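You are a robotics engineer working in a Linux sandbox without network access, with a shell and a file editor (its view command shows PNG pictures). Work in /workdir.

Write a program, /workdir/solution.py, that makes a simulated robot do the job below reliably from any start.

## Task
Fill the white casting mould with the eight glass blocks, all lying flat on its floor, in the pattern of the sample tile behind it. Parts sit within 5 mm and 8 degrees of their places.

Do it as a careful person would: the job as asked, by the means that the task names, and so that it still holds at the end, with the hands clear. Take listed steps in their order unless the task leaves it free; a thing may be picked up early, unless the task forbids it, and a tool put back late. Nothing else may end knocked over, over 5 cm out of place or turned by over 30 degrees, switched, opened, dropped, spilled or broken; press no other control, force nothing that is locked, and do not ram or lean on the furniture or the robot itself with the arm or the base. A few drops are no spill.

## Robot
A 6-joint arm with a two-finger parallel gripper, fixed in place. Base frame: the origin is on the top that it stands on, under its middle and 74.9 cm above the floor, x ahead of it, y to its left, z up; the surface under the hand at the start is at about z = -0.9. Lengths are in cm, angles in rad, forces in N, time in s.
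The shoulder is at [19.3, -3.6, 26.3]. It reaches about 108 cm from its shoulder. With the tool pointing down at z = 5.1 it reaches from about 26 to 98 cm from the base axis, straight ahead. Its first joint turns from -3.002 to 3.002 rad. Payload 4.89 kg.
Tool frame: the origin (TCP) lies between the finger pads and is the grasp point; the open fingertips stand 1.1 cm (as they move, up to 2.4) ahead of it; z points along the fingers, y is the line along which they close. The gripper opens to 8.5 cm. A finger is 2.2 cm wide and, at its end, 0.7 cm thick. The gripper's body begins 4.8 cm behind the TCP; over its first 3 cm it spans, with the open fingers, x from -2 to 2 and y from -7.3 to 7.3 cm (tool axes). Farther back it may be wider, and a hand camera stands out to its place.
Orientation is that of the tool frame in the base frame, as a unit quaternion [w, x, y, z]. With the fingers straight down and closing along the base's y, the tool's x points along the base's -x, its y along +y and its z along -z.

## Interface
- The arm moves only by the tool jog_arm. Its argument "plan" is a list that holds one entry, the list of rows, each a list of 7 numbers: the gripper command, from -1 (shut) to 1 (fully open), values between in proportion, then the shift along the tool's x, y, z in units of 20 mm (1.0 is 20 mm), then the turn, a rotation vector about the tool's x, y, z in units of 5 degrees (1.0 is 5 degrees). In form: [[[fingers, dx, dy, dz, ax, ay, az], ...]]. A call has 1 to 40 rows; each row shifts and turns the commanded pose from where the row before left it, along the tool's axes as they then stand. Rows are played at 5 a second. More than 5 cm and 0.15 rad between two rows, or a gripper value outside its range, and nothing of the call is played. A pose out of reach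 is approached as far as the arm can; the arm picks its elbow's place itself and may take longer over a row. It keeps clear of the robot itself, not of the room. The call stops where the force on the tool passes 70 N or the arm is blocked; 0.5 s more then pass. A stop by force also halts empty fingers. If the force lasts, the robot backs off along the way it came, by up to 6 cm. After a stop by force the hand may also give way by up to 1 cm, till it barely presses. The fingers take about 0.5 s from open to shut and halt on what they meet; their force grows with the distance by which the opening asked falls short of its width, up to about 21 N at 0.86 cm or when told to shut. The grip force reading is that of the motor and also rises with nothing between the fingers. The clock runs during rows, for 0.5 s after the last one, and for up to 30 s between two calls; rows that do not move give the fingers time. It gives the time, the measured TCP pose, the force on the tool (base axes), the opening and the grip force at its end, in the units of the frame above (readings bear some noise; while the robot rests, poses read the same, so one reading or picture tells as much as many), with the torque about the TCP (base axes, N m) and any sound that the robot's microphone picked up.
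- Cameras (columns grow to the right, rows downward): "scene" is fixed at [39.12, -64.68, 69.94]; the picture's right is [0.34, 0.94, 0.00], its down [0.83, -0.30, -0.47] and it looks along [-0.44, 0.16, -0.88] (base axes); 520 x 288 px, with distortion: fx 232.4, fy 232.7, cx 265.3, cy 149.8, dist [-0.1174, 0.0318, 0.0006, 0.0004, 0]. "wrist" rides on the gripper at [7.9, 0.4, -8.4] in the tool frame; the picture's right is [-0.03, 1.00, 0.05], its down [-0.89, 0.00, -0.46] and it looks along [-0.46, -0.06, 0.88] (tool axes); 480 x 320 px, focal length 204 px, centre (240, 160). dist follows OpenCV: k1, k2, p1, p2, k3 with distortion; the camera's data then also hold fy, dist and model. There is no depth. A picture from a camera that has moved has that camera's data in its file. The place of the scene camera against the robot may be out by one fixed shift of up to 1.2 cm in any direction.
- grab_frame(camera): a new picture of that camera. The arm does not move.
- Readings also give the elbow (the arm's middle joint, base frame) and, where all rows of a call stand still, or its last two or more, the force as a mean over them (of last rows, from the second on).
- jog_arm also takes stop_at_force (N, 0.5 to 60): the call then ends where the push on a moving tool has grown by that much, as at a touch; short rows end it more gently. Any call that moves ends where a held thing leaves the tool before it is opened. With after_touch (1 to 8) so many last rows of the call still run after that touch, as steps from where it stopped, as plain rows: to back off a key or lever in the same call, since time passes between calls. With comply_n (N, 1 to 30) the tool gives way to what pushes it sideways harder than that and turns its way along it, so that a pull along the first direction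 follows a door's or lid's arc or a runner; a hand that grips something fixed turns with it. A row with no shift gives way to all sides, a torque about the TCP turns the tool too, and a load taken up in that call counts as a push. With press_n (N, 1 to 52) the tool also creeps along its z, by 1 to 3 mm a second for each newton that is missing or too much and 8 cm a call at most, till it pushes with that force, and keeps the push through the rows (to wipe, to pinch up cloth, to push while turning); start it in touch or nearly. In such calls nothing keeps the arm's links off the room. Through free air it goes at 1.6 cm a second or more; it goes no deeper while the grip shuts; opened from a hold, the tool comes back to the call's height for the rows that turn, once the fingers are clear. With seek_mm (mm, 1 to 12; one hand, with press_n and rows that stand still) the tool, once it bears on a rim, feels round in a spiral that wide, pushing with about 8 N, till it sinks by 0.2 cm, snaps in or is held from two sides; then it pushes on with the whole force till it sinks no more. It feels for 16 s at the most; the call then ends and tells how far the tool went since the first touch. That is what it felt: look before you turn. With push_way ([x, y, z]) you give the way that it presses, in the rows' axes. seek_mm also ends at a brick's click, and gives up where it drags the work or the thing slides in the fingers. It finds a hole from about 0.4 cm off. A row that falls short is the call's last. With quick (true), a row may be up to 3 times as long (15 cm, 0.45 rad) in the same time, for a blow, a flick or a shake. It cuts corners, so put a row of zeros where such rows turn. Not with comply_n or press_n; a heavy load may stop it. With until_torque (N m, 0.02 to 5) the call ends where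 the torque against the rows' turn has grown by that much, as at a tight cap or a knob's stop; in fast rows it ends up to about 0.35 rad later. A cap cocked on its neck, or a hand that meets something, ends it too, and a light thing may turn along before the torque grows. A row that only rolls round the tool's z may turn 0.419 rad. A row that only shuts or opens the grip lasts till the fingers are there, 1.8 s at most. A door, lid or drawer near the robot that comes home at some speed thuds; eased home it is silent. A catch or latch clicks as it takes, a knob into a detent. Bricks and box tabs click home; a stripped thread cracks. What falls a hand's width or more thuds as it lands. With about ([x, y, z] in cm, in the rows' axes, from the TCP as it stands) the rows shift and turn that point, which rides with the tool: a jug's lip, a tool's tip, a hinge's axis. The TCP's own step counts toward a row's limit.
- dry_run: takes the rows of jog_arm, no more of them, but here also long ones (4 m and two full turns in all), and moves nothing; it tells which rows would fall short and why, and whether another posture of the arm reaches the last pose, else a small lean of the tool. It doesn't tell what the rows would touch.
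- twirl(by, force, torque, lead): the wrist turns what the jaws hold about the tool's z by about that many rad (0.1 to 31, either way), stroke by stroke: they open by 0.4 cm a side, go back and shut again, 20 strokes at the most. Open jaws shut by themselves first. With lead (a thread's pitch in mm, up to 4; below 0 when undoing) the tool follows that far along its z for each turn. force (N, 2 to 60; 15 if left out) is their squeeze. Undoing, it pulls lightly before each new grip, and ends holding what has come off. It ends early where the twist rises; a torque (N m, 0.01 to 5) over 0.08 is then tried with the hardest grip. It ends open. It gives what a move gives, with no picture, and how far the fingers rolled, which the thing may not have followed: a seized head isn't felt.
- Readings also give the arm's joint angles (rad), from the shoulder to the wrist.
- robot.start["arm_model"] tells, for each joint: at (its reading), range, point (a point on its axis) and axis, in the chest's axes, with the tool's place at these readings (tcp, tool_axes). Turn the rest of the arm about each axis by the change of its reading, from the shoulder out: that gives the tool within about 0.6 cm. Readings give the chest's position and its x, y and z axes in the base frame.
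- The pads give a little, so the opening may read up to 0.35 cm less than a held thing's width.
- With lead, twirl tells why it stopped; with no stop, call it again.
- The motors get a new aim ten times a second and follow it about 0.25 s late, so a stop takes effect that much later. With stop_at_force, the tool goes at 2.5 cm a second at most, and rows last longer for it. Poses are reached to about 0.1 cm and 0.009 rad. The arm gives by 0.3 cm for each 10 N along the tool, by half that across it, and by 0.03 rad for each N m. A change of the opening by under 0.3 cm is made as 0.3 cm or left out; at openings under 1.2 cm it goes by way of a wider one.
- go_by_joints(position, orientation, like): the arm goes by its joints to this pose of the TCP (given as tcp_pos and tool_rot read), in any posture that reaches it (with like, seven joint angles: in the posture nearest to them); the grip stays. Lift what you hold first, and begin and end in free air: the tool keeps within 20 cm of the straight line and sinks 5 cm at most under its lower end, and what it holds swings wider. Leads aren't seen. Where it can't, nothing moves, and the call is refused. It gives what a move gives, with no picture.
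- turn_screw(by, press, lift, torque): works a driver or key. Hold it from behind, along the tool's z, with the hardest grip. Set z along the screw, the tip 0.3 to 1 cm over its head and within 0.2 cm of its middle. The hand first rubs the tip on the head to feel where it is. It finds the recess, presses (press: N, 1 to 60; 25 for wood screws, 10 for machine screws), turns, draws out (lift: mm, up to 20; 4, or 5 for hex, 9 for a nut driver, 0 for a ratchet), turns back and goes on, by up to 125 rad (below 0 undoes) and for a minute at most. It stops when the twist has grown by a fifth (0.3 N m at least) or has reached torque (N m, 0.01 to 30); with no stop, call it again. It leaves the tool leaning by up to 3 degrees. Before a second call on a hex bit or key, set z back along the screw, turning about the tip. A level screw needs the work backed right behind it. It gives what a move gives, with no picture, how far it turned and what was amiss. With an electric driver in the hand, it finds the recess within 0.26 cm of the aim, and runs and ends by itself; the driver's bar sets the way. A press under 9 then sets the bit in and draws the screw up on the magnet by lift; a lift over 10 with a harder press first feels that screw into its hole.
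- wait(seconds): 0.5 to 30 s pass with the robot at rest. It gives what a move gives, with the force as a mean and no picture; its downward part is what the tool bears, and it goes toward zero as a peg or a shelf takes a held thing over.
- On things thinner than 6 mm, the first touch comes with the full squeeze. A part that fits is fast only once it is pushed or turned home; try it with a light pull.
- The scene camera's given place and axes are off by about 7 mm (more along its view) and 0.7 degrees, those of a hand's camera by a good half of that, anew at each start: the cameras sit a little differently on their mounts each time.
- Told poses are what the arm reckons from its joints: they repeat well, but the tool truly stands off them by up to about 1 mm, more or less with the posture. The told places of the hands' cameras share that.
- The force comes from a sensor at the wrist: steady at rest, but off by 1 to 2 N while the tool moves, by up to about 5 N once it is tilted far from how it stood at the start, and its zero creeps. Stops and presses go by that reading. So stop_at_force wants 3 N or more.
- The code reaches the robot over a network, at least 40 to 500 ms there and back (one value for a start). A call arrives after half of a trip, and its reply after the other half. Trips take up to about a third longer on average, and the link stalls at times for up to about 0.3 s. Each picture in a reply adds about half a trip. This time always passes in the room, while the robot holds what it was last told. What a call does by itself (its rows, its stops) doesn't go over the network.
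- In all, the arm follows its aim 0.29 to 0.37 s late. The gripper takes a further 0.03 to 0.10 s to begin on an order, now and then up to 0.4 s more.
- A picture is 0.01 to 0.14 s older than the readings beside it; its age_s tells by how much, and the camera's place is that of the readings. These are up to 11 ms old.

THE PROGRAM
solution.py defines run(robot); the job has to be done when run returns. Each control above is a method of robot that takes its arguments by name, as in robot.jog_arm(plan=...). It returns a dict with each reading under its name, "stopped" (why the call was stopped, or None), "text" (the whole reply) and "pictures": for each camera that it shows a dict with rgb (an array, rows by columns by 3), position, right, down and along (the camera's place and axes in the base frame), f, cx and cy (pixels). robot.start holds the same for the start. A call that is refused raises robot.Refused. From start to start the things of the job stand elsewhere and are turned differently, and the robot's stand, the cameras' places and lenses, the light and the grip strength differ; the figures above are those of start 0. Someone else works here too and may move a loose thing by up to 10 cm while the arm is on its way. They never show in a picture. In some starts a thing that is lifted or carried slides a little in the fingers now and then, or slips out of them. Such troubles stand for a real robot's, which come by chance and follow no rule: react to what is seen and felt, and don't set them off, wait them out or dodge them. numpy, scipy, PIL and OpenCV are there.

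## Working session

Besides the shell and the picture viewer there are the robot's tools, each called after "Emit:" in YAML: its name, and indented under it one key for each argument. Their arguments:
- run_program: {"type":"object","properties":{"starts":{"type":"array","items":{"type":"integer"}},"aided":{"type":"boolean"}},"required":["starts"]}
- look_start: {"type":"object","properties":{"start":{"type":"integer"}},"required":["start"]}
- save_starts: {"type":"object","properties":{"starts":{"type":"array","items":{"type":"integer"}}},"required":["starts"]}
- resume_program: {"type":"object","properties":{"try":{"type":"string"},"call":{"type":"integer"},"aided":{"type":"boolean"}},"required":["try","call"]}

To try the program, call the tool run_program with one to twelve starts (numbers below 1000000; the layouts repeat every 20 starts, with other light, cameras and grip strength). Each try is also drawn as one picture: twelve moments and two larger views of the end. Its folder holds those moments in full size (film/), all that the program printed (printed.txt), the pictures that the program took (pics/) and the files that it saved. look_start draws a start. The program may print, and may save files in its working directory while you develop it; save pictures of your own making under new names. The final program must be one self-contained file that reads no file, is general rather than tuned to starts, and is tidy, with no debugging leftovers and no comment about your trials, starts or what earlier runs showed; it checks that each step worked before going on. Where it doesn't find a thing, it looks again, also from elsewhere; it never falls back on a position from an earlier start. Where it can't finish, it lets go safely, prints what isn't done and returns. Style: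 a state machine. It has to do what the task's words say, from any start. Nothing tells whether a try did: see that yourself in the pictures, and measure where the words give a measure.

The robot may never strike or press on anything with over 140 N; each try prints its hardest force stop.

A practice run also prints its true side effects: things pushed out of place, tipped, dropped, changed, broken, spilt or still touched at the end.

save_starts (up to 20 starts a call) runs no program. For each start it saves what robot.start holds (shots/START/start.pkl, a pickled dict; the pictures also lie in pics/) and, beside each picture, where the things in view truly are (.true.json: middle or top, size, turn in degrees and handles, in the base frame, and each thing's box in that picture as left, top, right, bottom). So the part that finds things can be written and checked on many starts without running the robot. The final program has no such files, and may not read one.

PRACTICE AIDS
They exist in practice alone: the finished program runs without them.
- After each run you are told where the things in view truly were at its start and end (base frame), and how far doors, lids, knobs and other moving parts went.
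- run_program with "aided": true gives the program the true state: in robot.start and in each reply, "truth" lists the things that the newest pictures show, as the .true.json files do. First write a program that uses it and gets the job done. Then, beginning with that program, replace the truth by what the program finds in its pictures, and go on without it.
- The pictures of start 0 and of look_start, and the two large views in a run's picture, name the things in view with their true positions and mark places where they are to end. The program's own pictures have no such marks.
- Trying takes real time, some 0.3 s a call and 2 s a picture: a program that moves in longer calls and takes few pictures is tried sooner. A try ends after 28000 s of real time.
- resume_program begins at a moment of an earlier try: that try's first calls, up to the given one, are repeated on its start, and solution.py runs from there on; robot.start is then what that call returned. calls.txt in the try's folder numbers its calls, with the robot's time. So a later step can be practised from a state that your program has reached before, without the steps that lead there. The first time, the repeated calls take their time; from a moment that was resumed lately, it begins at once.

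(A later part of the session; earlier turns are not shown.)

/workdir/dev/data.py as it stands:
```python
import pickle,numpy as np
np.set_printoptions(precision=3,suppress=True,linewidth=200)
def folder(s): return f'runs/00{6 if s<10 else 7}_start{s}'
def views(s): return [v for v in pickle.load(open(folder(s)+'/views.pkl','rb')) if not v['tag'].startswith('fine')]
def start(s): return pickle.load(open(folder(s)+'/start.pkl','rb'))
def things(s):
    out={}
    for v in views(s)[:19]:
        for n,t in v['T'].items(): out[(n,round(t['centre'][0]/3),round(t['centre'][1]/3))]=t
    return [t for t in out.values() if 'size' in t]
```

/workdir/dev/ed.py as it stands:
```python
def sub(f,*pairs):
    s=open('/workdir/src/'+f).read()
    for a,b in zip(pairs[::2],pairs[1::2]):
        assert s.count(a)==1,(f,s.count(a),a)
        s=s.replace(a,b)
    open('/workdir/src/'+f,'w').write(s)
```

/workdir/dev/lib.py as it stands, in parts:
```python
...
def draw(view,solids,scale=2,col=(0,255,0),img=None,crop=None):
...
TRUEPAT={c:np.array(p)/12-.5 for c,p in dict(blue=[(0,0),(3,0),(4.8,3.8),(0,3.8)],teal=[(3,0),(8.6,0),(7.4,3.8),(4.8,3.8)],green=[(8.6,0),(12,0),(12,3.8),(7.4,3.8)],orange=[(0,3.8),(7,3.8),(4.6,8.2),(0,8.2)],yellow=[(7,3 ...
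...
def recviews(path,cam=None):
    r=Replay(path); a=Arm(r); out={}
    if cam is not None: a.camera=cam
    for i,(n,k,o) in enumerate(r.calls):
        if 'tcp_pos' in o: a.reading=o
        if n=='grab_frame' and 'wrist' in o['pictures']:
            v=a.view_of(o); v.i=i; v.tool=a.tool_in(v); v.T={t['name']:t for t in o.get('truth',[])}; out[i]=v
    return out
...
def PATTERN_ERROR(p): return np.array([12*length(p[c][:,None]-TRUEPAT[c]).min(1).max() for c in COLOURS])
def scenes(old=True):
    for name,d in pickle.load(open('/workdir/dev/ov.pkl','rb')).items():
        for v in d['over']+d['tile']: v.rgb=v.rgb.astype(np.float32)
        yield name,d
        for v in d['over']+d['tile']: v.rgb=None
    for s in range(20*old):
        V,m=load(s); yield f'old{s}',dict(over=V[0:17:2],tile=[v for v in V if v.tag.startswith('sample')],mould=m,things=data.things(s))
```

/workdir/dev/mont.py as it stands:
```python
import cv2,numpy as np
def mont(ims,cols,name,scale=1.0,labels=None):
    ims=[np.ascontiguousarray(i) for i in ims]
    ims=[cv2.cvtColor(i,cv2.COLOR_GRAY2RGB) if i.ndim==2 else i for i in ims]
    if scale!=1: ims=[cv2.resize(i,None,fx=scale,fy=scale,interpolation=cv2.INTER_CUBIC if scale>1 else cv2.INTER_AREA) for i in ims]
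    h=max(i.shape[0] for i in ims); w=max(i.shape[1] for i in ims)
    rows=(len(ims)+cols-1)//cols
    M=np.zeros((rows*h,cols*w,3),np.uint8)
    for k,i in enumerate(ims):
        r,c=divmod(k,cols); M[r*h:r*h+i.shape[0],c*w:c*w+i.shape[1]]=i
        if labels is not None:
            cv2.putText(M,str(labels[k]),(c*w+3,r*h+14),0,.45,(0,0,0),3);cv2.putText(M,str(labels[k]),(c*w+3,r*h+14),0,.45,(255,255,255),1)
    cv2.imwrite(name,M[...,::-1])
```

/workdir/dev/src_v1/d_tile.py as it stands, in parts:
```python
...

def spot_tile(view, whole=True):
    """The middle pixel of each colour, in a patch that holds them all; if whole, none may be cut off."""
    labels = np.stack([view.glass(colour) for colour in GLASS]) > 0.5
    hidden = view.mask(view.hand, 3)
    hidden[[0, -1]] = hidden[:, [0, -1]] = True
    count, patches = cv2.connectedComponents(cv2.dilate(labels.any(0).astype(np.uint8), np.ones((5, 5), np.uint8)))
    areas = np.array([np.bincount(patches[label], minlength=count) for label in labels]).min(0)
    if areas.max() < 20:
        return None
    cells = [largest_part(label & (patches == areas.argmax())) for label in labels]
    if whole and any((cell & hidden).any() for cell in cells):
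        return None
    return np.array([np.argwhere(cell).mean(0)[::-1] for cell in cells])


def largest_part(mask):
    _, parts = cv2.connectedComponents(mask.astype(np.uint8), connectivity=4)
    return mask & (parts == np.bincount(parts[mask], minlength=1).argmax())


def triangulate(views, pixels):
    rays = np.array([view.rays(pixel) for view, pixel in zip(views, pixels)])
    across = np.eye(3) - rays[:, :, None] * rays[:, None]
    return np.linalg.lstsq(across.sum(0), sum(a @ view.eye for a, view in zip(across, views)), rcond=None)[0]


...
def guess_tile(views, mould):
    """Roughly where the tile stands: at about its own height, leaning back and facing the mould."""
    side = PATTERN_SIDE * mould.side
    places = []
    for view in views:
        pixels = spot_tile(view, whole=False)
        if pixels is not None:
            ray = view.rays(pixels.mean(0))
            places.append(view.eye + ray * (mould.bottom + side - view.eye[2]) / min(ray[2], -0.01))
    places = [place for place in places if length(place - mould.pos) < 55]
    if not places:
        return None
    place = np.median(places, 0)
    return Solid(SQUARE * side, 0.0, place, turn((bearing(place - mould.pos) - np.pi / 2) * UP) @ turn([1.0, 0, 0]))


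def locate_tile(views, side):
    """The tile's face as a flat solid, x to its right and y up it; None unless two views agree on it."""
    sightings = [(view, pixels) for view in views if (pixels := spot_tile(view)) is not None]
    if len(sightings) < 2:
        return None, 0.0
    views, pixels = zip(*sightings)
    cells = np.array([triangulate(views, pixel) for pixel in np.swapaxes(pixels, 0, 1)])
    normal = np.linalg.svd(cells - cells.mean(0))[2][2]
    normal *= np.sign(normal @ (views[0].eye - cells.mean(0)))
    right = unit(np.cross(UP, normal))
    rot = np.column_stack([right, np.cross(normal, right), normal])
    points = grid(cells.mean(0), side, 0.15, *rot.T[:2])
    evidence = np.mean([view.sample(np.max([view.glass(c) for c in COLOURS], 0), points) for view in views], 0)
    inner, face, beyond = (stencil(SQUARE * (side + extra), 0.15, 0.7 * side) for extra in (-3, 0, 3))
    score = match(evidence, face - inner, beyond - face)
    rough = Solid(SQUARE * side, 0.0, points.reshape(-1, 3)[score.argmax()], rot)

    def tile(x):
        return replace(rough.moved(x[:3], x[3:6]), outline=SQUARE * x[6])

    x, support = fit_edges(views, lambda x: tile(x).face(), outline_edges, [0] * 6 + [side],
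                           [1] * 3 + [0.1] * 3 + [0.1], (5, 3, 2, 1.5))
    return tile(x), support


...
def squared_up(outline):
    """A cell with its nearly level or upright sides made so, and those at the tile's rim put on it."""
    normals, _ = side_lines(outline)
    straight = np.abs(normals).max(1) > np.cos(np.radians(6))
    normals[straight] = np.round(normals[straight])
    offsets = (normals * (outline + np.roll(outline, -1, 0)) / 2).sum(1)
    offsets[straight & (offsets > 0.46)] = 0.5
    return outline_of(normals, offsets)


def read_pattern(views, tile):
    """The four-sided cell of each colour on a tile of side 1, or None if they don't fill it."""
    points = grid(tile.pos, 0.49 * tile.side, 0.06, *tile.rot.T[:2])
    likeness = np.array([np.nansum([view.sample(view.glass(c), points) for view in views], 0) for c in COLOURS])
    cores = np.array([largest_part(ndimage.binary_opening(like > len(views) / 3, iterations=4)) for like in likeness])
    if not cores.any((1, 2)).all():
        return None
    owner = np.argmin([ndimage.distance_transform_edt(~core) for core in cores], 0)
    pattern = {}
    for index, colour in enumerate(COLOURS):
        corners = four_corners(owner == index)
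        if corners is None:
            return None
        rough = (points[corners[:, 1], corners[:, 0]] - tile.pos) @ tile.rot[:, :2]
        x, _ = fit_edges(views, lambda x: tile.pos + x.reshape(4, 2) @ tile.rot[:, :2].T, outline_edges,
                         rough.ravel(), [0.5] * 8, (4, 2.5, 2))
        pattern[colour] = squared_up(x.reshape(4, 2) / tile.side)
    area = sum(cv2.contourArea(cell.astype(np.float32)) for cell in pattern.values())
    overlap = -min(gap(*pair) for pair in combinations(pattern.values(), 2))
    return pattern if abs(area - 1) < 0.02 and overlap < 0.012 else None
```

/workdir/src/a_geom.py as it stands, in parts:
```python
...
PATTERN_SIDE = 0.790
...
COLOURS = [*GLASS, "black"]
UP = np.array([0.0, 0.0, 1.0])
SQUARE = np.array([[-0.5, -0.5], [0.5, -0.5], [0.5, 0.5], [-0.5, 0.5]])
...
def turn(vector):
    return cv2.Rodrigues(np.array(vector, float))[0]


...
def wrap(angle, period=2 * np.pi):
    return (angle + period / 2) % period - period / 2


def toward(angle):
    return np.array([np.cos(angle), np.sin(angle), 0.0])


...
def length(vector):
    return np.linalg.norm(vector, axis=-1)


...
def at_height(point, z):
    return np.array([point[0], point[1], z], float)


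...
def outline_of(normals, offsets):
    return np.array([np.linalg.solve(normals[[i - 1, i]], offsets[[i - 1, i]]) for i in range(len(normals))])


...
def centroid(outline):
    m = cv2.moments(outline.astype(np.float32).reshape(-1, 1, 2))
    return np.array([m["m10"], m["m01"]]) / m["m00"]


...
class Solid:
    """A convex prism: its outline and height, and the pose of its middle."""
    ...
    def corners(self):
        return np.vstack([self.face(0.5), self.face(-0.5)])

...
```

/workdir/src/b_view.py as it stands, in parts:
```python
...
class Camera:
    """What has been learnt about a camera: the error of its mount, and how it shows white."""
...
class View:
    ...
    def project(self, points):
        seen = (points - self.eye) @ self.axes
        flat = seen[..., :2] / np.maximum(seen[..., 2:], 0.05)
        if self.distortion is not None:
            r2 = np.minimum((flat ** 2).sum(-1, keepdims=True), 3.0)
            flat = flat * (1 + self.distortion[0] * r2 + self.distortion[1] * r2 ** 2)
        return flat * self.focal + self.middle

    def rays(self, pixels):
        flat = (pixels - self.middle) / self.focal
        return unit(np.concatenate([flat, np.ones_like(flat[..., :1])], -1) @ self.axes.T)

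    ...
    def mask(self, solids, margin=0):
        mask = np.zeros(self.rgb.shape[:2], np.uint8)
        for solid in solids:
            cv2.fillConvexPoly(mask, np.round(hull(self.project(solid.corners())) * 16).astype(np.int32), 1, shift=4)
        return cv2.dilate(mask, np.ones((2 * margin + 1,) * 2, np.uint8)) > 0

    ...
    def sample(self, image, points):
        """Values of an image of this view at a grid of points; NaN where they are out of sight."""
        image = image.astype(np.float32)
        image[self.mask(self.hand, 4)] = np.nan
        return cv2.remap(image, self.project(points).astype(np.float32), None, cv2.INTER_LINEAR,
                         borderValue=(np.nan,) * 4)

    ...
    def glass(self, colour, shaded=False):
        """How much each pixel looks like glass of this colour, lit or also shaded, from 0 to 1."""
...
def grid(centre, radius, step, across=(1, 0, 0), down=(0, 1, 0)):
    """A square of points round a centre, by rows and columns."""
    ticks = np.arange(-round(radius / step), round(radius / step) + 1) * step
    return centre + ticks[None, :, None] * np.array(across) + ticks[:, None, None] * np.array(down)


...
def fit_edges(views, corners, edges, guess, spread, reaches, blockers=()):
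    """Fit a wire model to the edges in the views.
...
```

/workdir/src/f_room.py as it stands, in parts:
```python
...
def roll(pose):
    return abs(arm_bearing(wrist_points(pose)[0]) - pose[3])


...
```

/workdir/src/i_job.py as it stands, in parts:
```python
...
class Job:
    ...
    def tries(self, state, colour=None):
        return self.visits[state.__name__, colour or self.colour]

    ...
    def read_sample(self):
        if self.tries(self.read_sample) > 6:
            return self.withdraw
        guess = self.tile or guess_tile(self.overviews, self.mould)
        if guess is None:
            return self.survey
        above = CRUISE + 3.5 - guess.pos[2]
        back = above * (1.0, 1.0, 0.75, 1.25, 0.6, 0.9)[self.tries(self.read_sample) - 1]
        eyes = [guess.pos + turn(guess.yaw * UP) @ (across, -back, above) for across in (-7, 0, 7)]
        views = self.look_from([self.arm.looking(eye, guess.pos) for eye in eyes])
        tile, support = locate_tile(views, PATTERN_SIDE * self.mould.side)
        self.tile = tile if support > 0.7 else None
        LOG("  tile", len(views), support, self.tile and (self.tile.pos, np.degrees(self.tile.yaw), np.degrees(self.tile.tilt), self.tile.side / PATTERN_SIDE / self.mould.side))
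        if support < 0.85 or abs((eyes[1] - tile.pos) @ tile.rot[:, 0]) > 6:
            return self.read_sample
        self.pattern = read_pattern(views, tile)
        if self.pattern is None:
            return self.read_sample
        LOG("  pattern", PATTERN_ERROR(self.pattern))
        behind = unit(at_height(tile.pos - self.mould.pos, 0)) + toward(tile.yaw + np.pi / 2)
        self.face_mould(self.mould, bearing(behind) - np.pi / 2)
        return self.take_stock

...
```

View /workdir/v/a.png

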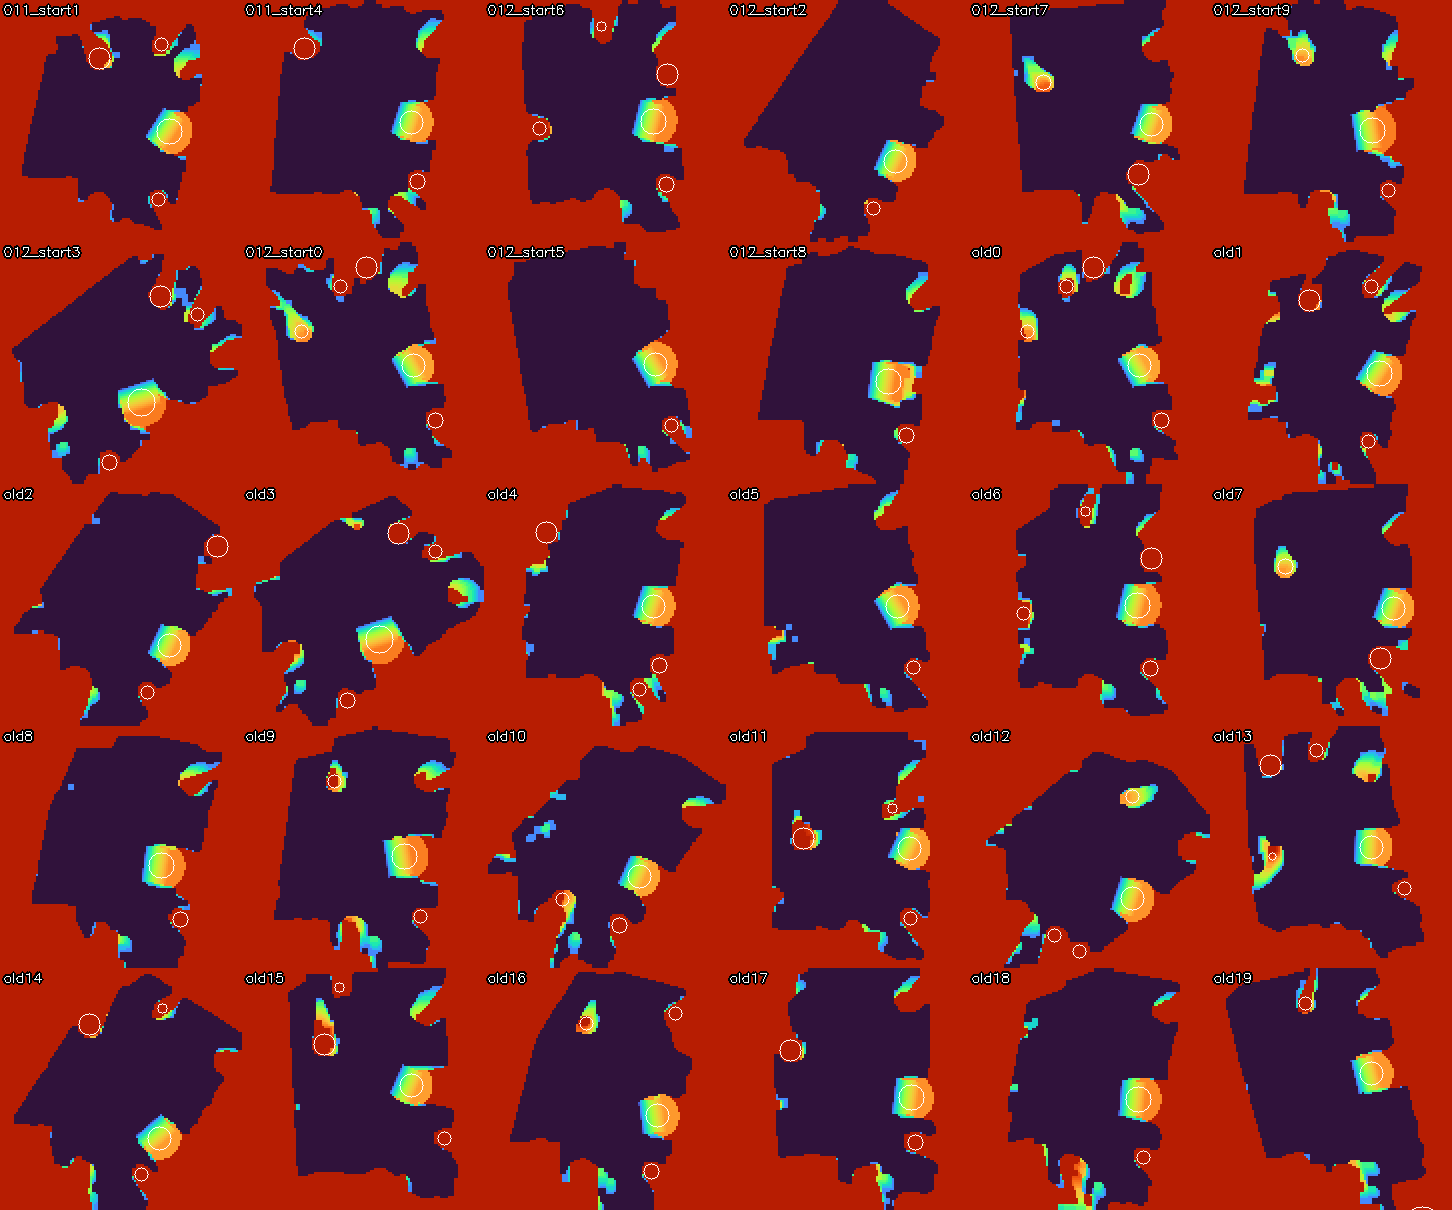

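```bash
cd /workdir; cat >> dev/lib.py <<'E'
def truetile(D):
    m=D['mould']; k=m.side/15.2; B=[t for t in D['things'] if 'sample' in t['name']][0]; y=np.radians(B['yaw'])
    return Solid(SQUARE*12*k,0.,at_height(B['centre'],m.bottom+11.6*k)-.8*toward(y+np.pi/2),turn(y*UP)@turn([.96,0,0]))
E
cat > dev/t.py <<'E'
from lib import *
R=[]
for name,D in scenes():
    t=truetile(D); k=t.side/12
    for v in D['tile'][-3:]:
        hsv=np.dstack(v.hsv())
        f=lambda p: np.nanmedian(v.sample(hsv,grid(t.pos+t.rot[:,:2]@p*k,.3,.1,*t.rot.T[:2])),(0,1))
        r=np.array([f(centroid(TRUEPAT[c])*12) for c in COLOURS]+[f(np.array(p)) for p in ((-6.9,0),(6.9,0),(0,7))]); R.append(r)
R=np.array(R); R[...,0]=np.where(R[...,0]>330,R[...,0]-360,R[...,0])
for i,c in enumerate(COLOURS+['wood']*3): print(c,*np.nanpercentile(R[:,i],[0,10,50,90,100],axis=0).T)
print(np.nanpercentile(R[:,1,1]/R[:,2,1],[0,10,50,90,100]),np.nanpercentile(R[:,8:,1]/R[:,2:3,1],[0,10,50,90,100]))
print(np.nanpercentile(R[:,1,2]/R[:,2,2],[0,10,50,90,100]),np.nanpercentile(R[:,8:,2]/R[:,2:3,2],[0,10,50,90,100]))
C=R[...,1]*R[...,2]
print(np.nanpercentile(C[:,1]/C[:,2],[0,10,50,90,100]),np.nanpercentile(C[:,8:]/C[:,2:3],[0,10,50,90,100]))
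E
python dev/t.py 2>&1 | grep -v Warn | tail -15
```

```text
  f=lambda p: np.nanmedian(v.sample(hsv,grid(t.pos+t.rot[:,:2]@p*k,.3,.1,*t.rot.T[:2])),(0,1))
red [-15.05  -9.97  -4.45   2.51 160.63] [0.69 0.73 0.79 0.86 0.92] [0.53 0.62 0.76 0.88 1.02]
orange [ 6.87 13.24 16.7  21.77 23.59] [0.69 0.74 0.83 0.94 1.  ] [0.72 0.8  0.95 1.11 1.25]
yellow [42.56 45.49 49.09 53.11 54.4 ] [0.7  0.75 0.84 0.97 1.  ] [0.76 0.84 1.04 1.16 1.28]
green [ 96.97 100.32 102.35 107.15 109.09] [0.65 0.67 0.73 0.83 0.86] [0.5  0.54 0.6  0.72 0.77]
teal [168.92 175.12 178.91 186.63 188.81] [0.67 0.71 0.76 0.86 0.92] [0.44 0.49 0.58 0.68 0.77]
blue [219.8  223.24 226.02 229.   230.51] [0.72 0.73 0.76 0.82 0.87] [0.4  0.49 0.56 0.68 0.79]
purple [261.53 263.67 267.52 268.98 270.49] [0.59 0.61 0.66 0.73 0.78] [0.45 0.54 0.7  0.83 0.96]
black [ 22.34 171.62 220.96 253.64 297.69] [0.01 0.03 0.05 0.1  0.13] [0.1  0.12 0.18 0.21 0.24]
wood [16.99 20.9  25.42 29.51 31.93] [0.44 0.49 0.57 0.68 0.77] [0.27 0.34 0.51 0.6  0.66]
wood [16.17 21.37 25.66 29.66 32.12] [0.38 0.48 0.58 0.68 0.79] [0.32 0.39 0.51 0.59 0.65]
wood [21.63 24.22 27.43 31.64 32.64] [0.33 0.4  0.48 0.56 0.64] [0.45 0.55 0.68 0.75 0.83]
[0.9  0.94 0.98 1.01 1.06] [0.41 0.54 0.66 0.71 0.79]
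[0.82 0.89 0.94 1.   1.03] [0.26 0.43 0.51 0.67 0.77]
[0.79 0.86 0.92 0.98 1.03] [0.19 0.3  0.34 0.38 0.48]
```

```bash
cd /workdir/dev; python - <<'E'
from ed import sub
s=open('/workdir/src/d_tile.py').read()
a=s.index('def spot_tile'); b=s.index('def largest_part')
s=s[:a]+'''def tile_cells(view):
    """A mask of each colour's cell, in a patch that holds them all; None if there is no such patch."""
    labels = np.stack([view.glass(colour) > 0.5 for colour in COLOURS]) & ~view.mask(view.hand, 3)
    vividness = np.prod(view.hsv()[1:], 0)
    for _ in range(2):  # the second time without the tile's board, which is like a dull orange
        count, patches = cv2.connectedComponents(cv2.dilate(labels.any(0).astype(np.uint8), np.ones((4, 4), np.uint8)))
        areas = np.array([np.bincount(patches[label], minlength=count) for label in labels]).min(0)
        if areas.max() < 15:
            return None
        labels &= patches == areas.argmax()
        labels[COLOURS.index("orange")] &= vividness > 0.63 * np.median(vividness[labels[COLOURS.index("yellow")]])
    return np.array([largest_part(label) for label in labels])


def middle_pixel(mask):
    return np.argwhere(mask).mean(0)[::-1]


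'''+s[b:]
open('/workdir/src/d_tile.py','w').write(s)
sub('d_tile.py','''        pixels = spot_tile(view, whole=False)
        if pixels is not None:
            ray = view.rays(pixels.mean(0))
''','''        cells = tile_cells(view)
        if cells is not None:
            ray = view.rays(middle_pixel(cells.any(0)))
''',
'''    sightings = [(view, pixels) for view in views if (pixels := spot_tile(view)) is not None]
    if len(sightings) < 2:
        return None, 0.0
    views, pixels = zip(*sightings)
    cells = np.array([triangulate(views, pixel) for pixel in np.swapaxes(pixels, 0, 1)])
''','''    sightings = [(view, masks) for view in views if (masks := tile_cells(view)) is not None]
    if len(sightings) < 2:
        return None, 0.0
    views, masks = zip(*sightings)
    cells = np.array([triangulate(views, map(middle_pixel, cell)) for cell in zip(*masks)])
''',
'''[view.sample(np.max([view.glass(c) for c in COLOURS], 0), points) for view in views]''','''[view.sample(masks.any(0), points) for view, masks in sightings]''',
'''(5, 3, 2, 1.5))''','''(1.6, 1.6, 1.3, 1.3))''',
'''    likeness = np.array([np.nansum([view.sample(view.glass(c), points) for view in views], 0) for c in COLOURS])
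    cores = np.array([largest_part(ndimage.binary_opening(like > len(views) / 3, iterations=4)) for like in likeness])
''','''    shown = [[view.sample(mask, points) for mask in masks] for view in views if (masks := tile_cells(view)) is not None]
    cores = np.array([largest_part(ndimage.binary_opening(like > len(shown) / 2.5, iterations=4)) for like in np.nansum(shown, 0)])
''','[0.5] * 8, (4, 2.5, 2))','[0.5] * 8, (2.5, 2, 1.5))')
E
cat > t_tile.py <<'E'
from lib import *
for name,D in scenes():
    t=truetile(D); m=D['mould']; g=guess_tile(D['over'],m); out=[]
    for i in range(0,len(D['tile']),3):
        S=D['tile'][i:i+3]
        tile,sup=locate_tile(S,m.side*PATTERN_SIDE)
        if tile is None: out.append('none'); continue
        pat=read_pattern(S,tile)
        out.append('sup %.2f tilt %.1f yaw %.1f size %.3f err %s'%(sup,np.degrees(tile.tilt),np.degrees(wrap(tile.yaw-t.yaw)),tile.side/t.side,pat and np.sort(PATTERN_ERROR(pat))[[-1,-3]]))
    print(name,g and round(length(g.pos-t.pos),1),' | '.join(out))
E
cd ..; python dev/t_tile.py
```

```text
011_start1 1.7 sup 1.00 tilt 54.8 yaw -0.2 size 1.008 err [0.13 0.04] | sup 1.00 tilt 54.9 yaw 0.1 size 1.006 err [0.12 0.05]
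011_start4 1.4 sup 0.99 tilt 53.4 yaw -0.2 size 1.007 err [0.16 0.11] | sup 1.00 tilt 53.9 yaw 0.1 size 1.007 err [0.1 0.1]
012_start6 1.7 sup 1.00 tilt 54.6 yaw -0.3 size 1.011 err [0.13 0.07] | sup 1.00 tilt 54.8 yaw -0.3 size 1.009 err [0.45 0.13] | sup 0.81 tilt 55.4 yaw -0.4 size 1.012 err [0.1  0.06]
012_start2 1.3 sup 0.98 tilt 54.1 yaw -0.6 size 1.003 err [0.12 0.11] | sup 0.97 tilt 54.0 yaw -0.6 size 1.004 err [0.17 0.11] | sup 0.79 tilt 55.4 yaw 0.0 size 0.996 err [0.15 0.09]
012_start7 0.7 sup 1.00 tilt 53.5 yaw -0.0 size 1.013 err [0.14 0.12] | sup 1.00 tilt 54.4 yaw 0.0 size 1.011 err [0.09 0.08]
012_start9 1.6 sup 0.97 tilt 54.8 yaw -0.7 size 0.998 err [0.07 0.06] | sup 1.00 tilt 54.7 yaw -0.1 size 0.995 err [0.05 0.04]
012_start3 1.7 sup 1.00 tilt 54.6 yaw 0.8 size 0.979 err [0.11 0.06] | sup 1.00 tilt 54.7 yaw 1.0 size 0.982 err [0.11 0.04]
012_start0 1.9 sup 0.83 tilt 53.6 yaw 5.3 size 1.003 err [0.48 0.37] | sup 1.00 tilt 54.7 yaw 0.6 size 0.986 err [0.18 0.06] | sup 1.00 tilt 52.1 yaw 0.5 size 0.989 err [0.21 0.19]
012_start5 1.8 sup 0.83 tilt 52.6 yaw 5.8 size 1.011 err None | sup 1.00 tilt 55.1 yaw 0.5 size 0.995 err [0.16 0.09]
012_start8 1.6 sup 0.99 tilt 55.2 yaw -0.4 size 0.995 err [0.06 0.05] | sup 1.00 tilt 54.4 yaw -0.1 size 0.991 err [0.06 0.04]
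old0 0.7 sup 0.21 tilt 114.9 yaw 68.2 size 1.002 err None
old1 0.9 sup 0.98 tilt 55.6 yaw -0.1 size 0.998 err [0.11 0.06]
old2 0.6 sup 0.88 tilt 55.7 yaw -0.5 size 0.996 err [0.17 0.08]
old3 0.7 sup 0.98 tilt 56.1 yaw 0.2 size 0.997 err [0.11 0.1 ]
old4 1.0 sup 0.85 tilt 54.7 yaw 0.2 size 0.995 err [0.12 0.06]
old5 0.7 sup 0.97 tilt 58.1 yaw -0.3 size 0.994 err [0.2  0.12]
old6 1.0 sup 0.95 tilt 55.7 yaw -0.6 size 0.998 err [0.1  0.06]
old7 0.6 sup 0.88 tilt 55.7 yaw -0.0 size 0.998 err [0.13 0.07]
old8 1.1 sup 0.99 tilt 53.7 yaw -0.1 size 1.007 err [0.1  0.08]
old9 1.0 sup 1.00 tilt 53.5 yaw -0.1 size 1.013 err [0.1  0.08]
old10 1.0 sup 0.95 tilt 55.6 yaw -0.2 size 0.999 err [0.14 0.07]
old11 0.9 sup 0.98 tilt 55.5 yaw -0.6 size 0.998 err [0.12 0.11]
old12 0.7 sup 1.00 tilt 55.0 yaw 0.1 size 1.003 err [0.15 0.07]
old13 1.0 sup 0.91 tilt 55.7 yaw -1.1 size 0.998 err [0.16 0.11]
old14 0.8 sup 0.92 tilt 55.3 yaw -0.5 size 1.000 err [0.12 0.08]
old15 1.2 sup 0.88 tilt 57.3 yaw -0.4 size 0.993 err [0.11 0.09]
old16 0.8 sup 0.91 tilt 55.4 yaw 0.8 size 0.996 err [0.1 0.1]
old17 0.6 sup 0.94 tilt 52.0 yaw -0.3 size 1.006 err [0.18 0.15]
old18 1.0 sup 1.00 tilt 53.4 yaw -0.1 size 1.005 err [0.15 0.09]
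old19 0.8 sup 0.95 tilt 55.5 yaw -0.1 size 0.997 err [0.24 0.13]
```

```bash
cd /workdir; cat > dev/t.py <<'E'
from lib import *
E={c:[] for c in COLOURS}; Z={c:[] for c in COLOURS}; ims=[]
for name,D in scenes():
    m=D['mould']; S=D['tile'][3:6] or D['tile']
    for t in D['things']:
        if 'glass block' in t['name']: Z[t['name'].split()[0]].append(np.array(t['size'])*15.2/m.side)
    tile,sup=locate_tile(S,m.side*PATTERN_SIDE)
    pat=tile and read_pattern(S,tile)
    if not pat: continue
    for c in COLOURS: E[c].append(12*(pat[c][length(pat[c][:,None]-TRUEPAT[c]).argmin(0)]-TRUEPAT[c]).ravel())
    if name in('012_start6','012_start5','old19'):
        im=np.nan_to_num(S[1].sample(S[1].rgb,grid(tile.pos,7.5,1/30,*tile.rot.T[:2]))).astype(np.uint8)
        for c in COLOURS: cv2.polylines(im,[np.round((pat[c]*tile.side+7.5)*30*16).astype(np.int32)],True,(255,255,255),1,cv2.LINE_AA,4)
        ims.append(im[::-1])
for c in COLOURS: print(c,np.median(E[c],0),np.std(E[c],0),np.mean(Z[c],0))
mont(ims,3,'v/a.png',1)
E
python dev/t.py
```

```text
red [ 0.03  0.01 -0.03  0.01 -0.05  0.   -0.01  0.  ] [0.02 0.04 0.02 0.04 0.03 0.   0.05 0.  ] [6.26 3.68 2.2 ]
orange [ 0.    0.01  0.03  0.01  0.04 -0.02  0.   -0.02] [0.   0.03 0.02 0.03 0.02 0.04 0.   0.04] [6.87 4.3  2.2 ]
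yellow [0.02 0.01 0.   0.01 0.   0.01 0.03 0.01] [0.02 0.03 0.   0.03 0.   0.04 0.02 0.04] [7.29 4.3  2.2 ]
green [-0.1   0.    0.    0.    0.    0.01 -0.11  0.01] [0.08 0.   0.   0.   0.   0.03 0.04 0.03] [4.49 3.68 2.2 ]
teal [ 0.04  0.   -0.1   0.   -0.11  0.    0.05  0.  ] [0.03 0.   0.08 0.   0.05 0.04 0.02 0.04] [5.46 3.68 2.2 ]
blue [ 0.    0.    0.04  0.    0.04 -0.    0.   -0.  ] [0.   0.   0.03 0.   0.02 0.03 0.   0.03] [4.67 3.68 2.2 ]
purple [ 0.   -0.02  0.04 -0.02 -0.02  0.    0.    0.  ] [0.   0.04 0.02 0.04 0.05 0.   0.   0.  ] [4.28 3.68 2.2 ]
black [-0.03  0.01  0.    0.01  0.    0.   -0.05  0.  ] [0.04 0.09 0.   0.09 0.   0.01 0.03 0.04] [4.28 3.68 2.2 ]
```

View /workdir/v/a.png

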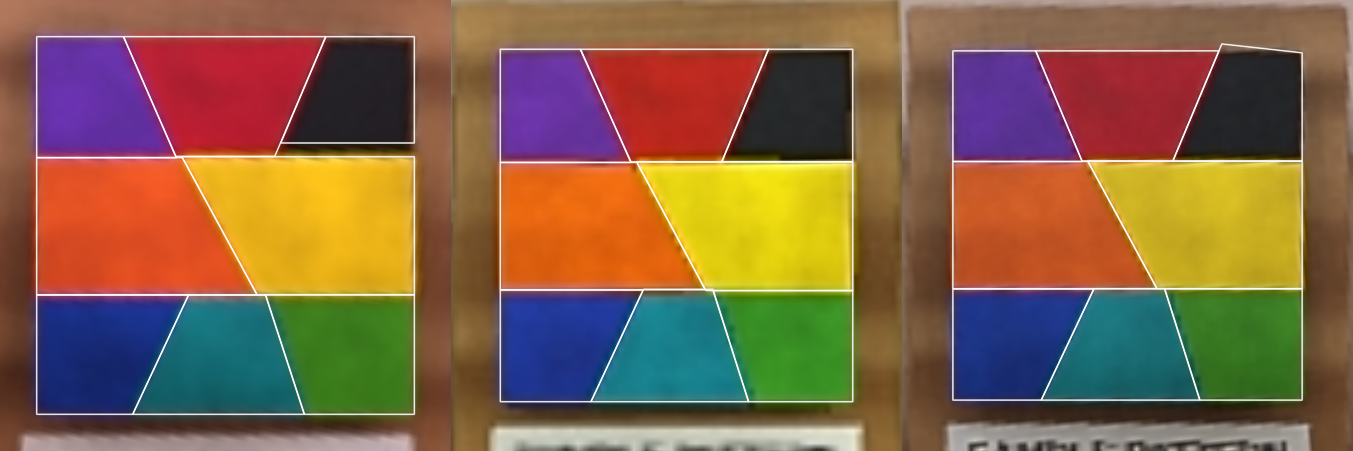

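```bash
cd /workdir/dev; python - <<'E'
from ed import sub
sub('d_tile.py','''        rough = (points[corners[:, 1], corners[:, 0]] - tile.pos) @ tile.rot[:, :2]
        x, _ = fit_edges(views, lambda x: tile.pos + x.reshape(4, 2) @ tile.rot[:, :2].T, outline_edges,
                         rough.ravel(), [0.5] * 8, (2.5, 2, 1.5))
''','''        rough = ((points[corners[:, 1], corners[:, 0]] - tile.pos) @ tile.rot[:, :2]).ravel()
        on_rim = np.abs(rough) > 0.46 * tile.side
        x, _ = fit_edges(views, lambda x: tile.pos + x.reshape(4, 2) @ tile.rot[:, :2].T, outline_edges,
                         np.where(on_rim, np.sign(rough) * tile.side / 2, rough), 0.5 * ~on_rim, (4, 3, 2, 1.5))
''','''    """A cell with its nearly level or upright sides made so, and those at the tile's rim put on it."""''','''    """A cell with its nearly level or upright sides made so."""''',
'''    offsets = (normals * (outline + np.roll(outline, -1, 0)) / 2).sum(1)
    offsets[straight & (offsets > 0.46)] = 0.5
    return outline_of(normals, offsets)
''','''    return outline_of(normals, (normals * (outline + np.roll(outline, -1, 0)) / 2).sum(1))
''','abs(area - 1) < 0.02','abs(area - 1) < 0.007')
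sub('i_job.py','if support < 0.85 or abs((eyes[1]','if support < 0.96 - 0.03 * self.tries(self.read_sample) or abs((eyes[1]')
E
cd ..; python dev/t_tile.py | sed 's/tilt[^e]*e [0-9.]* //g' | paste - - ; cat > dev/t.py <<'E'
from lib import *
import re
ims=[];lab=[]
for s in (8,9):
    L=open(f'runs/012_start{s}/log.txt').read().split('\n')
    i=[k for k,l in enumerate(L) if 'nudge' in l or 'search' in l and 'lost' not in L[k-1] and 'search' not in L[k-2]][0]
    k=max(k for k in range(i) if 'inspect' in L[k]); print('\n'.join(L[k:i+1]))
    n=int(L[k].split('#')[1])
    cam=Camera(); V=recviews(f'012_start{s}',cam); vs=[V[i] for i in V if n<=i<n+9]
    ims+=[cv2.getRectSubPix(draw(v,[],2.5),(480,480),tuple(map(float,v.project(np.array(v.T['casting mould']['centre'])+2*UP)*2.5))) for v in vs]
mont(ims,3,'v/a.png',1)
E
python dev/t.py | cut -c1-120
```

```text
011_start1 1.7 sup 1.00 err [0.12 0.04] | sup 1.00 err [0.12 0.05]	011_start4 1.4 sup 0.99 err [0.16 0.11] | sup 1.00 err [0.1 0.1]
012_start6 1.7 sup 1.00 err [0.13 0.08] | sup 1.00 err [0.13 0.06] | sup 0.81 err [0.1  0.06]	012_start2 1.3 sup 0.98 err [0.12 0.1 ] | sup 0.97 err [0.11 0.1 ] | sup 0.79 err [0.15 0.09]
012_start7 0.7 sup 1.00 err [0.14 0.12] | sup 1.00 err [0.1  0.08]	012_start9 1.6 sup 0.97 err [0.07 0.06] | sup 1.00 err [0.05 0.04]
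012_start3 1.7 sup 1.00 err [0.11 0.06] | sup 1.00 err [0.11 0.04]	012_start0 1.9 sup 0.83 err [0.5  0.37] | sup 1.00 err [0.15 0.06] | sup 1.00 err [0.21 0.19]
012_start5 1.8 sup 0.83 err None | sup 1.00 err [0.16 0.09]	012_start8 1.6 sup 0.99 err [0.06 0.05] | sup 1.00 err [0.06 0.04]
old0 0.7 sup 0.21 err None	old1 0.9 sup 0.98 err [0.12 0.06]
old2 0.6 sup 0.88 err [0.17 0.08]	old3 0.7 sup 0.98 err [0.11 0.1 ]
old4 1.0 sup 0.85 err [0.12 0.06]	old5 0.7 sup 0.97 err [0.2  0.12]
old6 1.0 sup 0.95 err [0.1  0.06]	old7 0.6 sup 0.88 err [0.14 0.07]
old8 1.1 sup 0.99 err [0.09 0.08]	old9 1.0 sup 1.00 err [0.11 0.08]
old10 1.0 sup 0.95 err [0.14 0.07]	old11 0.9 sup 0.98 err [0.12 0.1 ]
old12 0.7 sup 1.00 err [0.15 0.07]	old13 1.0 sup 0.91 err [0.16 0.11]
old14 0.8 sup 0.92 err [0.12 0.08]	old15 1.2 sup 0.88 err [0.1  0.09]
old16 0.8 sup 0.91 err [0.1 0.1]	old17 0.6 sup 0.94 err [0.18 0.15]
old18 1.0 sup 1.00 err [0.15 0.09]	old19 0.8 sup 0.95 err [0.13 0.06]
469.20 inspect yellow   #352
  mould [-0.02  0.    0.  ] 0.04 0.99
  seat red [-0.01  0.09 -0.  ] 0.14 0.00 1.85
  seat teal [ 0.07 -0.14 -0.  ] 0.25 0.05 1.86
  seat purple [-0.15  0.18 -0.  ] 0.76 0.03 1.84
  seat black [ 0.12  0.04 -0.  ] 3.36 -0.09 1.48
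  doubt black 1.65 (0.05 92.55)
  seat green [ 0.17 -0.12 -0.  ] 0.07 0.04 1.73
  seat blue [-0.18 -0.06 -0.  ] -0.17 0.06 1.84
  seat orange [ 0.15  0.01 -0.  ] -0.95 0.05 1.66
  seat yellow [ 0.14  0.07 -0.  ] 0.67 0.01 1.76
474.80 choose yellow   #361
474.80 approach black   #361
  grip ([ 44.48 -54.75   5.29   0.13   0.04  -0.  ] 2.29 2.99 False 22.70)
482.20 grasp black   #365
  STOP stopped in row 10: the force on the tool changed by as much  (-0.10 -0.70 2.40)
487.50 search black   #368
111.90 inspect red   #83
  mould [-0.01 -0.    0.  ] -0.08 1.00
  seat red [-0.08  0.13  0.  ] -0.10 -0.00 1.72
118.10 choose red   #92
118.10 approach teal   #92
118.10 search teal   #92
```

View /workdir/v/a.png

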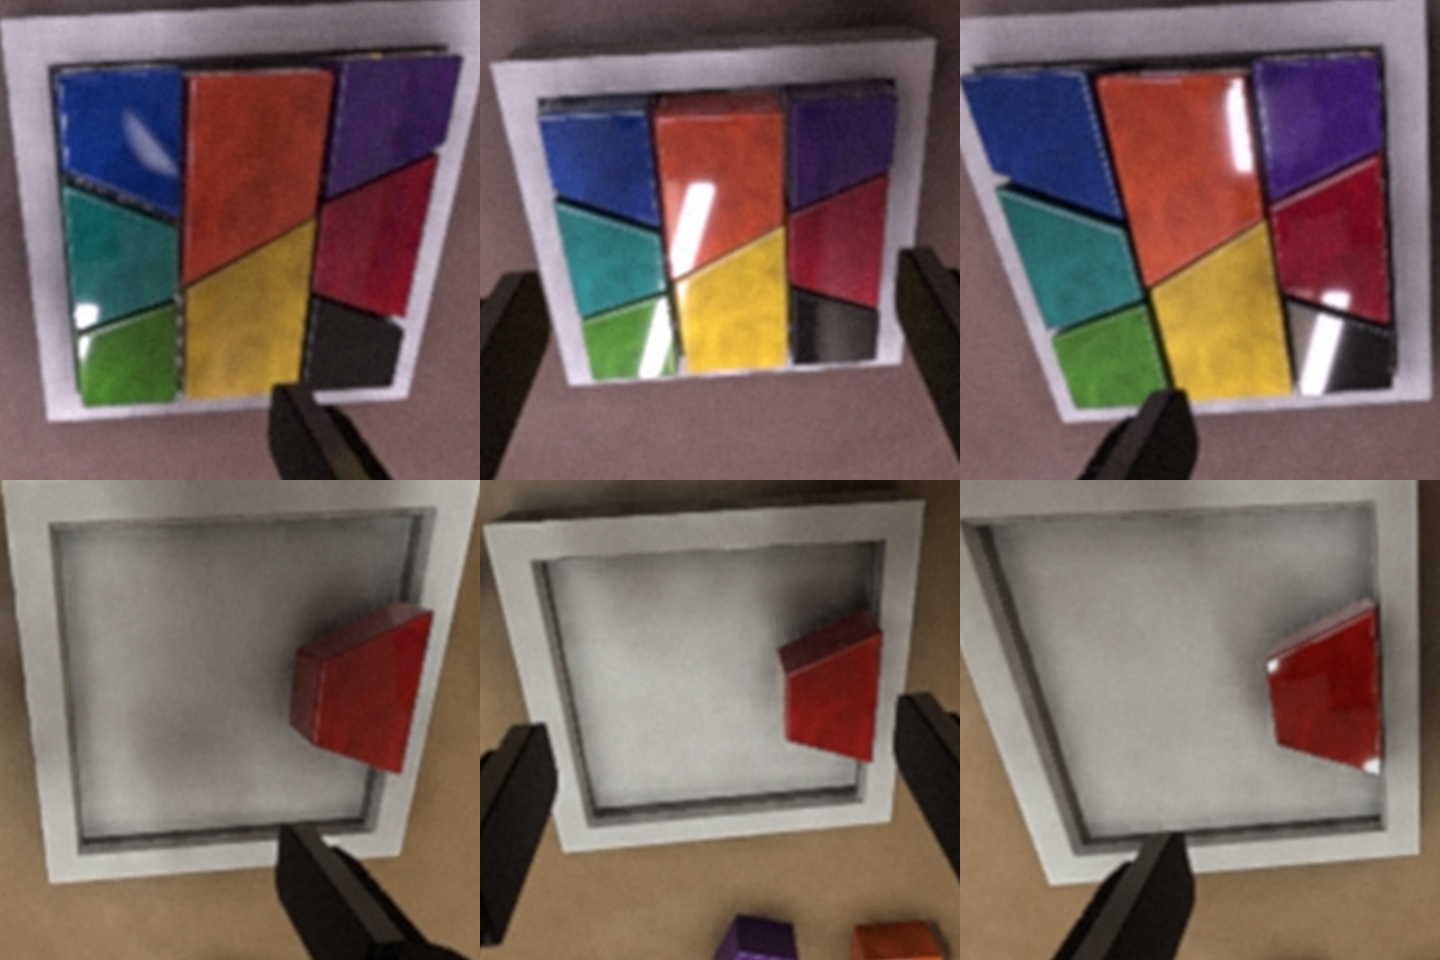

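```bash
cd /workdir; ls; ls dev; wc -l src/*.py; cat dev/build.sh; cat dev/rec.py; cat dev/ed.py
```

```text
dev
pics
runs
shots
solution.py
src
start0
v
build.sh
cal.pkl
cal0.pkl
col.py
data.py
ed.py
explib.py
fit0.py
lib.py
mkcache.py
mont.py
ov.pkl
pats.pkl
prof.py
rec.py
src_v1
sum.py
t.py
t_block.py
t_mould.py
t_room.py
t_room2.py
t_tile.py
  222 src/a_geom.py
  187 src/b_view.py
   68 src/c_mould.py
  116 src/d_tile.py
  140 src/e_block.py
  128 src/f_room.py
  147 src/g_arm.py
  110 src/h_plan.py
  514 src/i_job.py
 1632 total
#!/bin/bash
cd /workdir; cat src/*.py dev/rec.py $1 > solution.py; python -c "import solution"; wc -l solution.py


# ======== development recorder
import pickle as _pickle, traceback as _tb
np.set_printoptions(precision=2, suppress=True, linewidth=200)
_log = []
def _fmt(a):
    if isinstance(a, (float, np.floating)): return '%.2f' % a
    if isinstance(a, (list, tuple)): return '(' + ' '.join(_fmt(x) for x in a) + ')'
    if isinstance(a, Grip): return _fmt([a.pose, a.width, a.opening, a.exact, a.cost])
    return str(a)
def LOG(*a): _log.append(' '.join(_fmt(x) for x in a) + ('   #%d' % len(_Rec.calls) if not isinstance(a[0], str) else ''))
class _Rec:
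    calls = []
    def __init__(s, r): s.r = r; s.start = r.start; s.Refused = r.Refused
    def __getattr__(s, n):
        def f(**k):
            o = getattr(s.r, n)(**k); s.calls.append((n, k, o))
            if o.get('stopped'): LOG('  STOP', o['stopped'][:60], o.get('ft_force'))
            if n == 'dry_run' and 'every row' not in o['text']: LOG('  DRY', o['text'][:130].replace('\n', ' '))
            for key in o:
                if key not in s.start and key not in ('taken',) and n == 'jog_arm' and 'mean' not in key and 'allow' not in key and 'stopped in' not in key: LOG('  KEY', key[:80], str(o[key])[:80])
            return o
        return f
_TP={c:np.array(p)/12-.5 for c,p in dict(blue=[(0,0),(3,0),(4.8,3.8),(0,3.8)],teal=[(3,0),(8.6,0),(7.4,3.8),(4.8,3.8)],green=[(8.6,0),(12,0),(12,3.8),(7.4,3.8)],orange=[(0,3.8),(7,3.8),(4.6,8.2),(0,8.2)],yellow=[(7,3.8),(12,3.8),(12,8.2),(4.6,8.2)],purple=[(0,8.2),(4.4,8.2),(2.8,12),(0,12)],red=[(4.4,8.2),(7.6,8.2),(9.2,12),(2.8,12)],black=[(7.6,8.2),(12,8.2),(12,12),(9.2,12)]).items()}
def PATTERN_ERROR(p): return np.array([12*length(p[c][:,None]-_TP[c]).min(1).max() for c in COLOURS])
_run = run
def run(robot):
    _Rec.calls.clear(); _log.clear()
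    r = _Rec(robot)
    try: _run(r)
    except Exception: print(_tb.format_exc()[-600:]); _log.append(_tb.format_exc())
    finally:
        _pickle.dump((dict(robot.start), r.calls), open('rec.pkl', 'wb')); open('log.txt', 'w').write('\n'.join(_log) + '\n')
def sub(f,*pairs):
    s=open('/workdir/src/'+f).read()
    for a,b in zip(pairs[::2],pairs[1::2]):
        assert s.count(a)==1,(f,s.count(a),a)
        s=s.replace(a,b)
    open('/workdir/src/'+f,'w').write(s)
```

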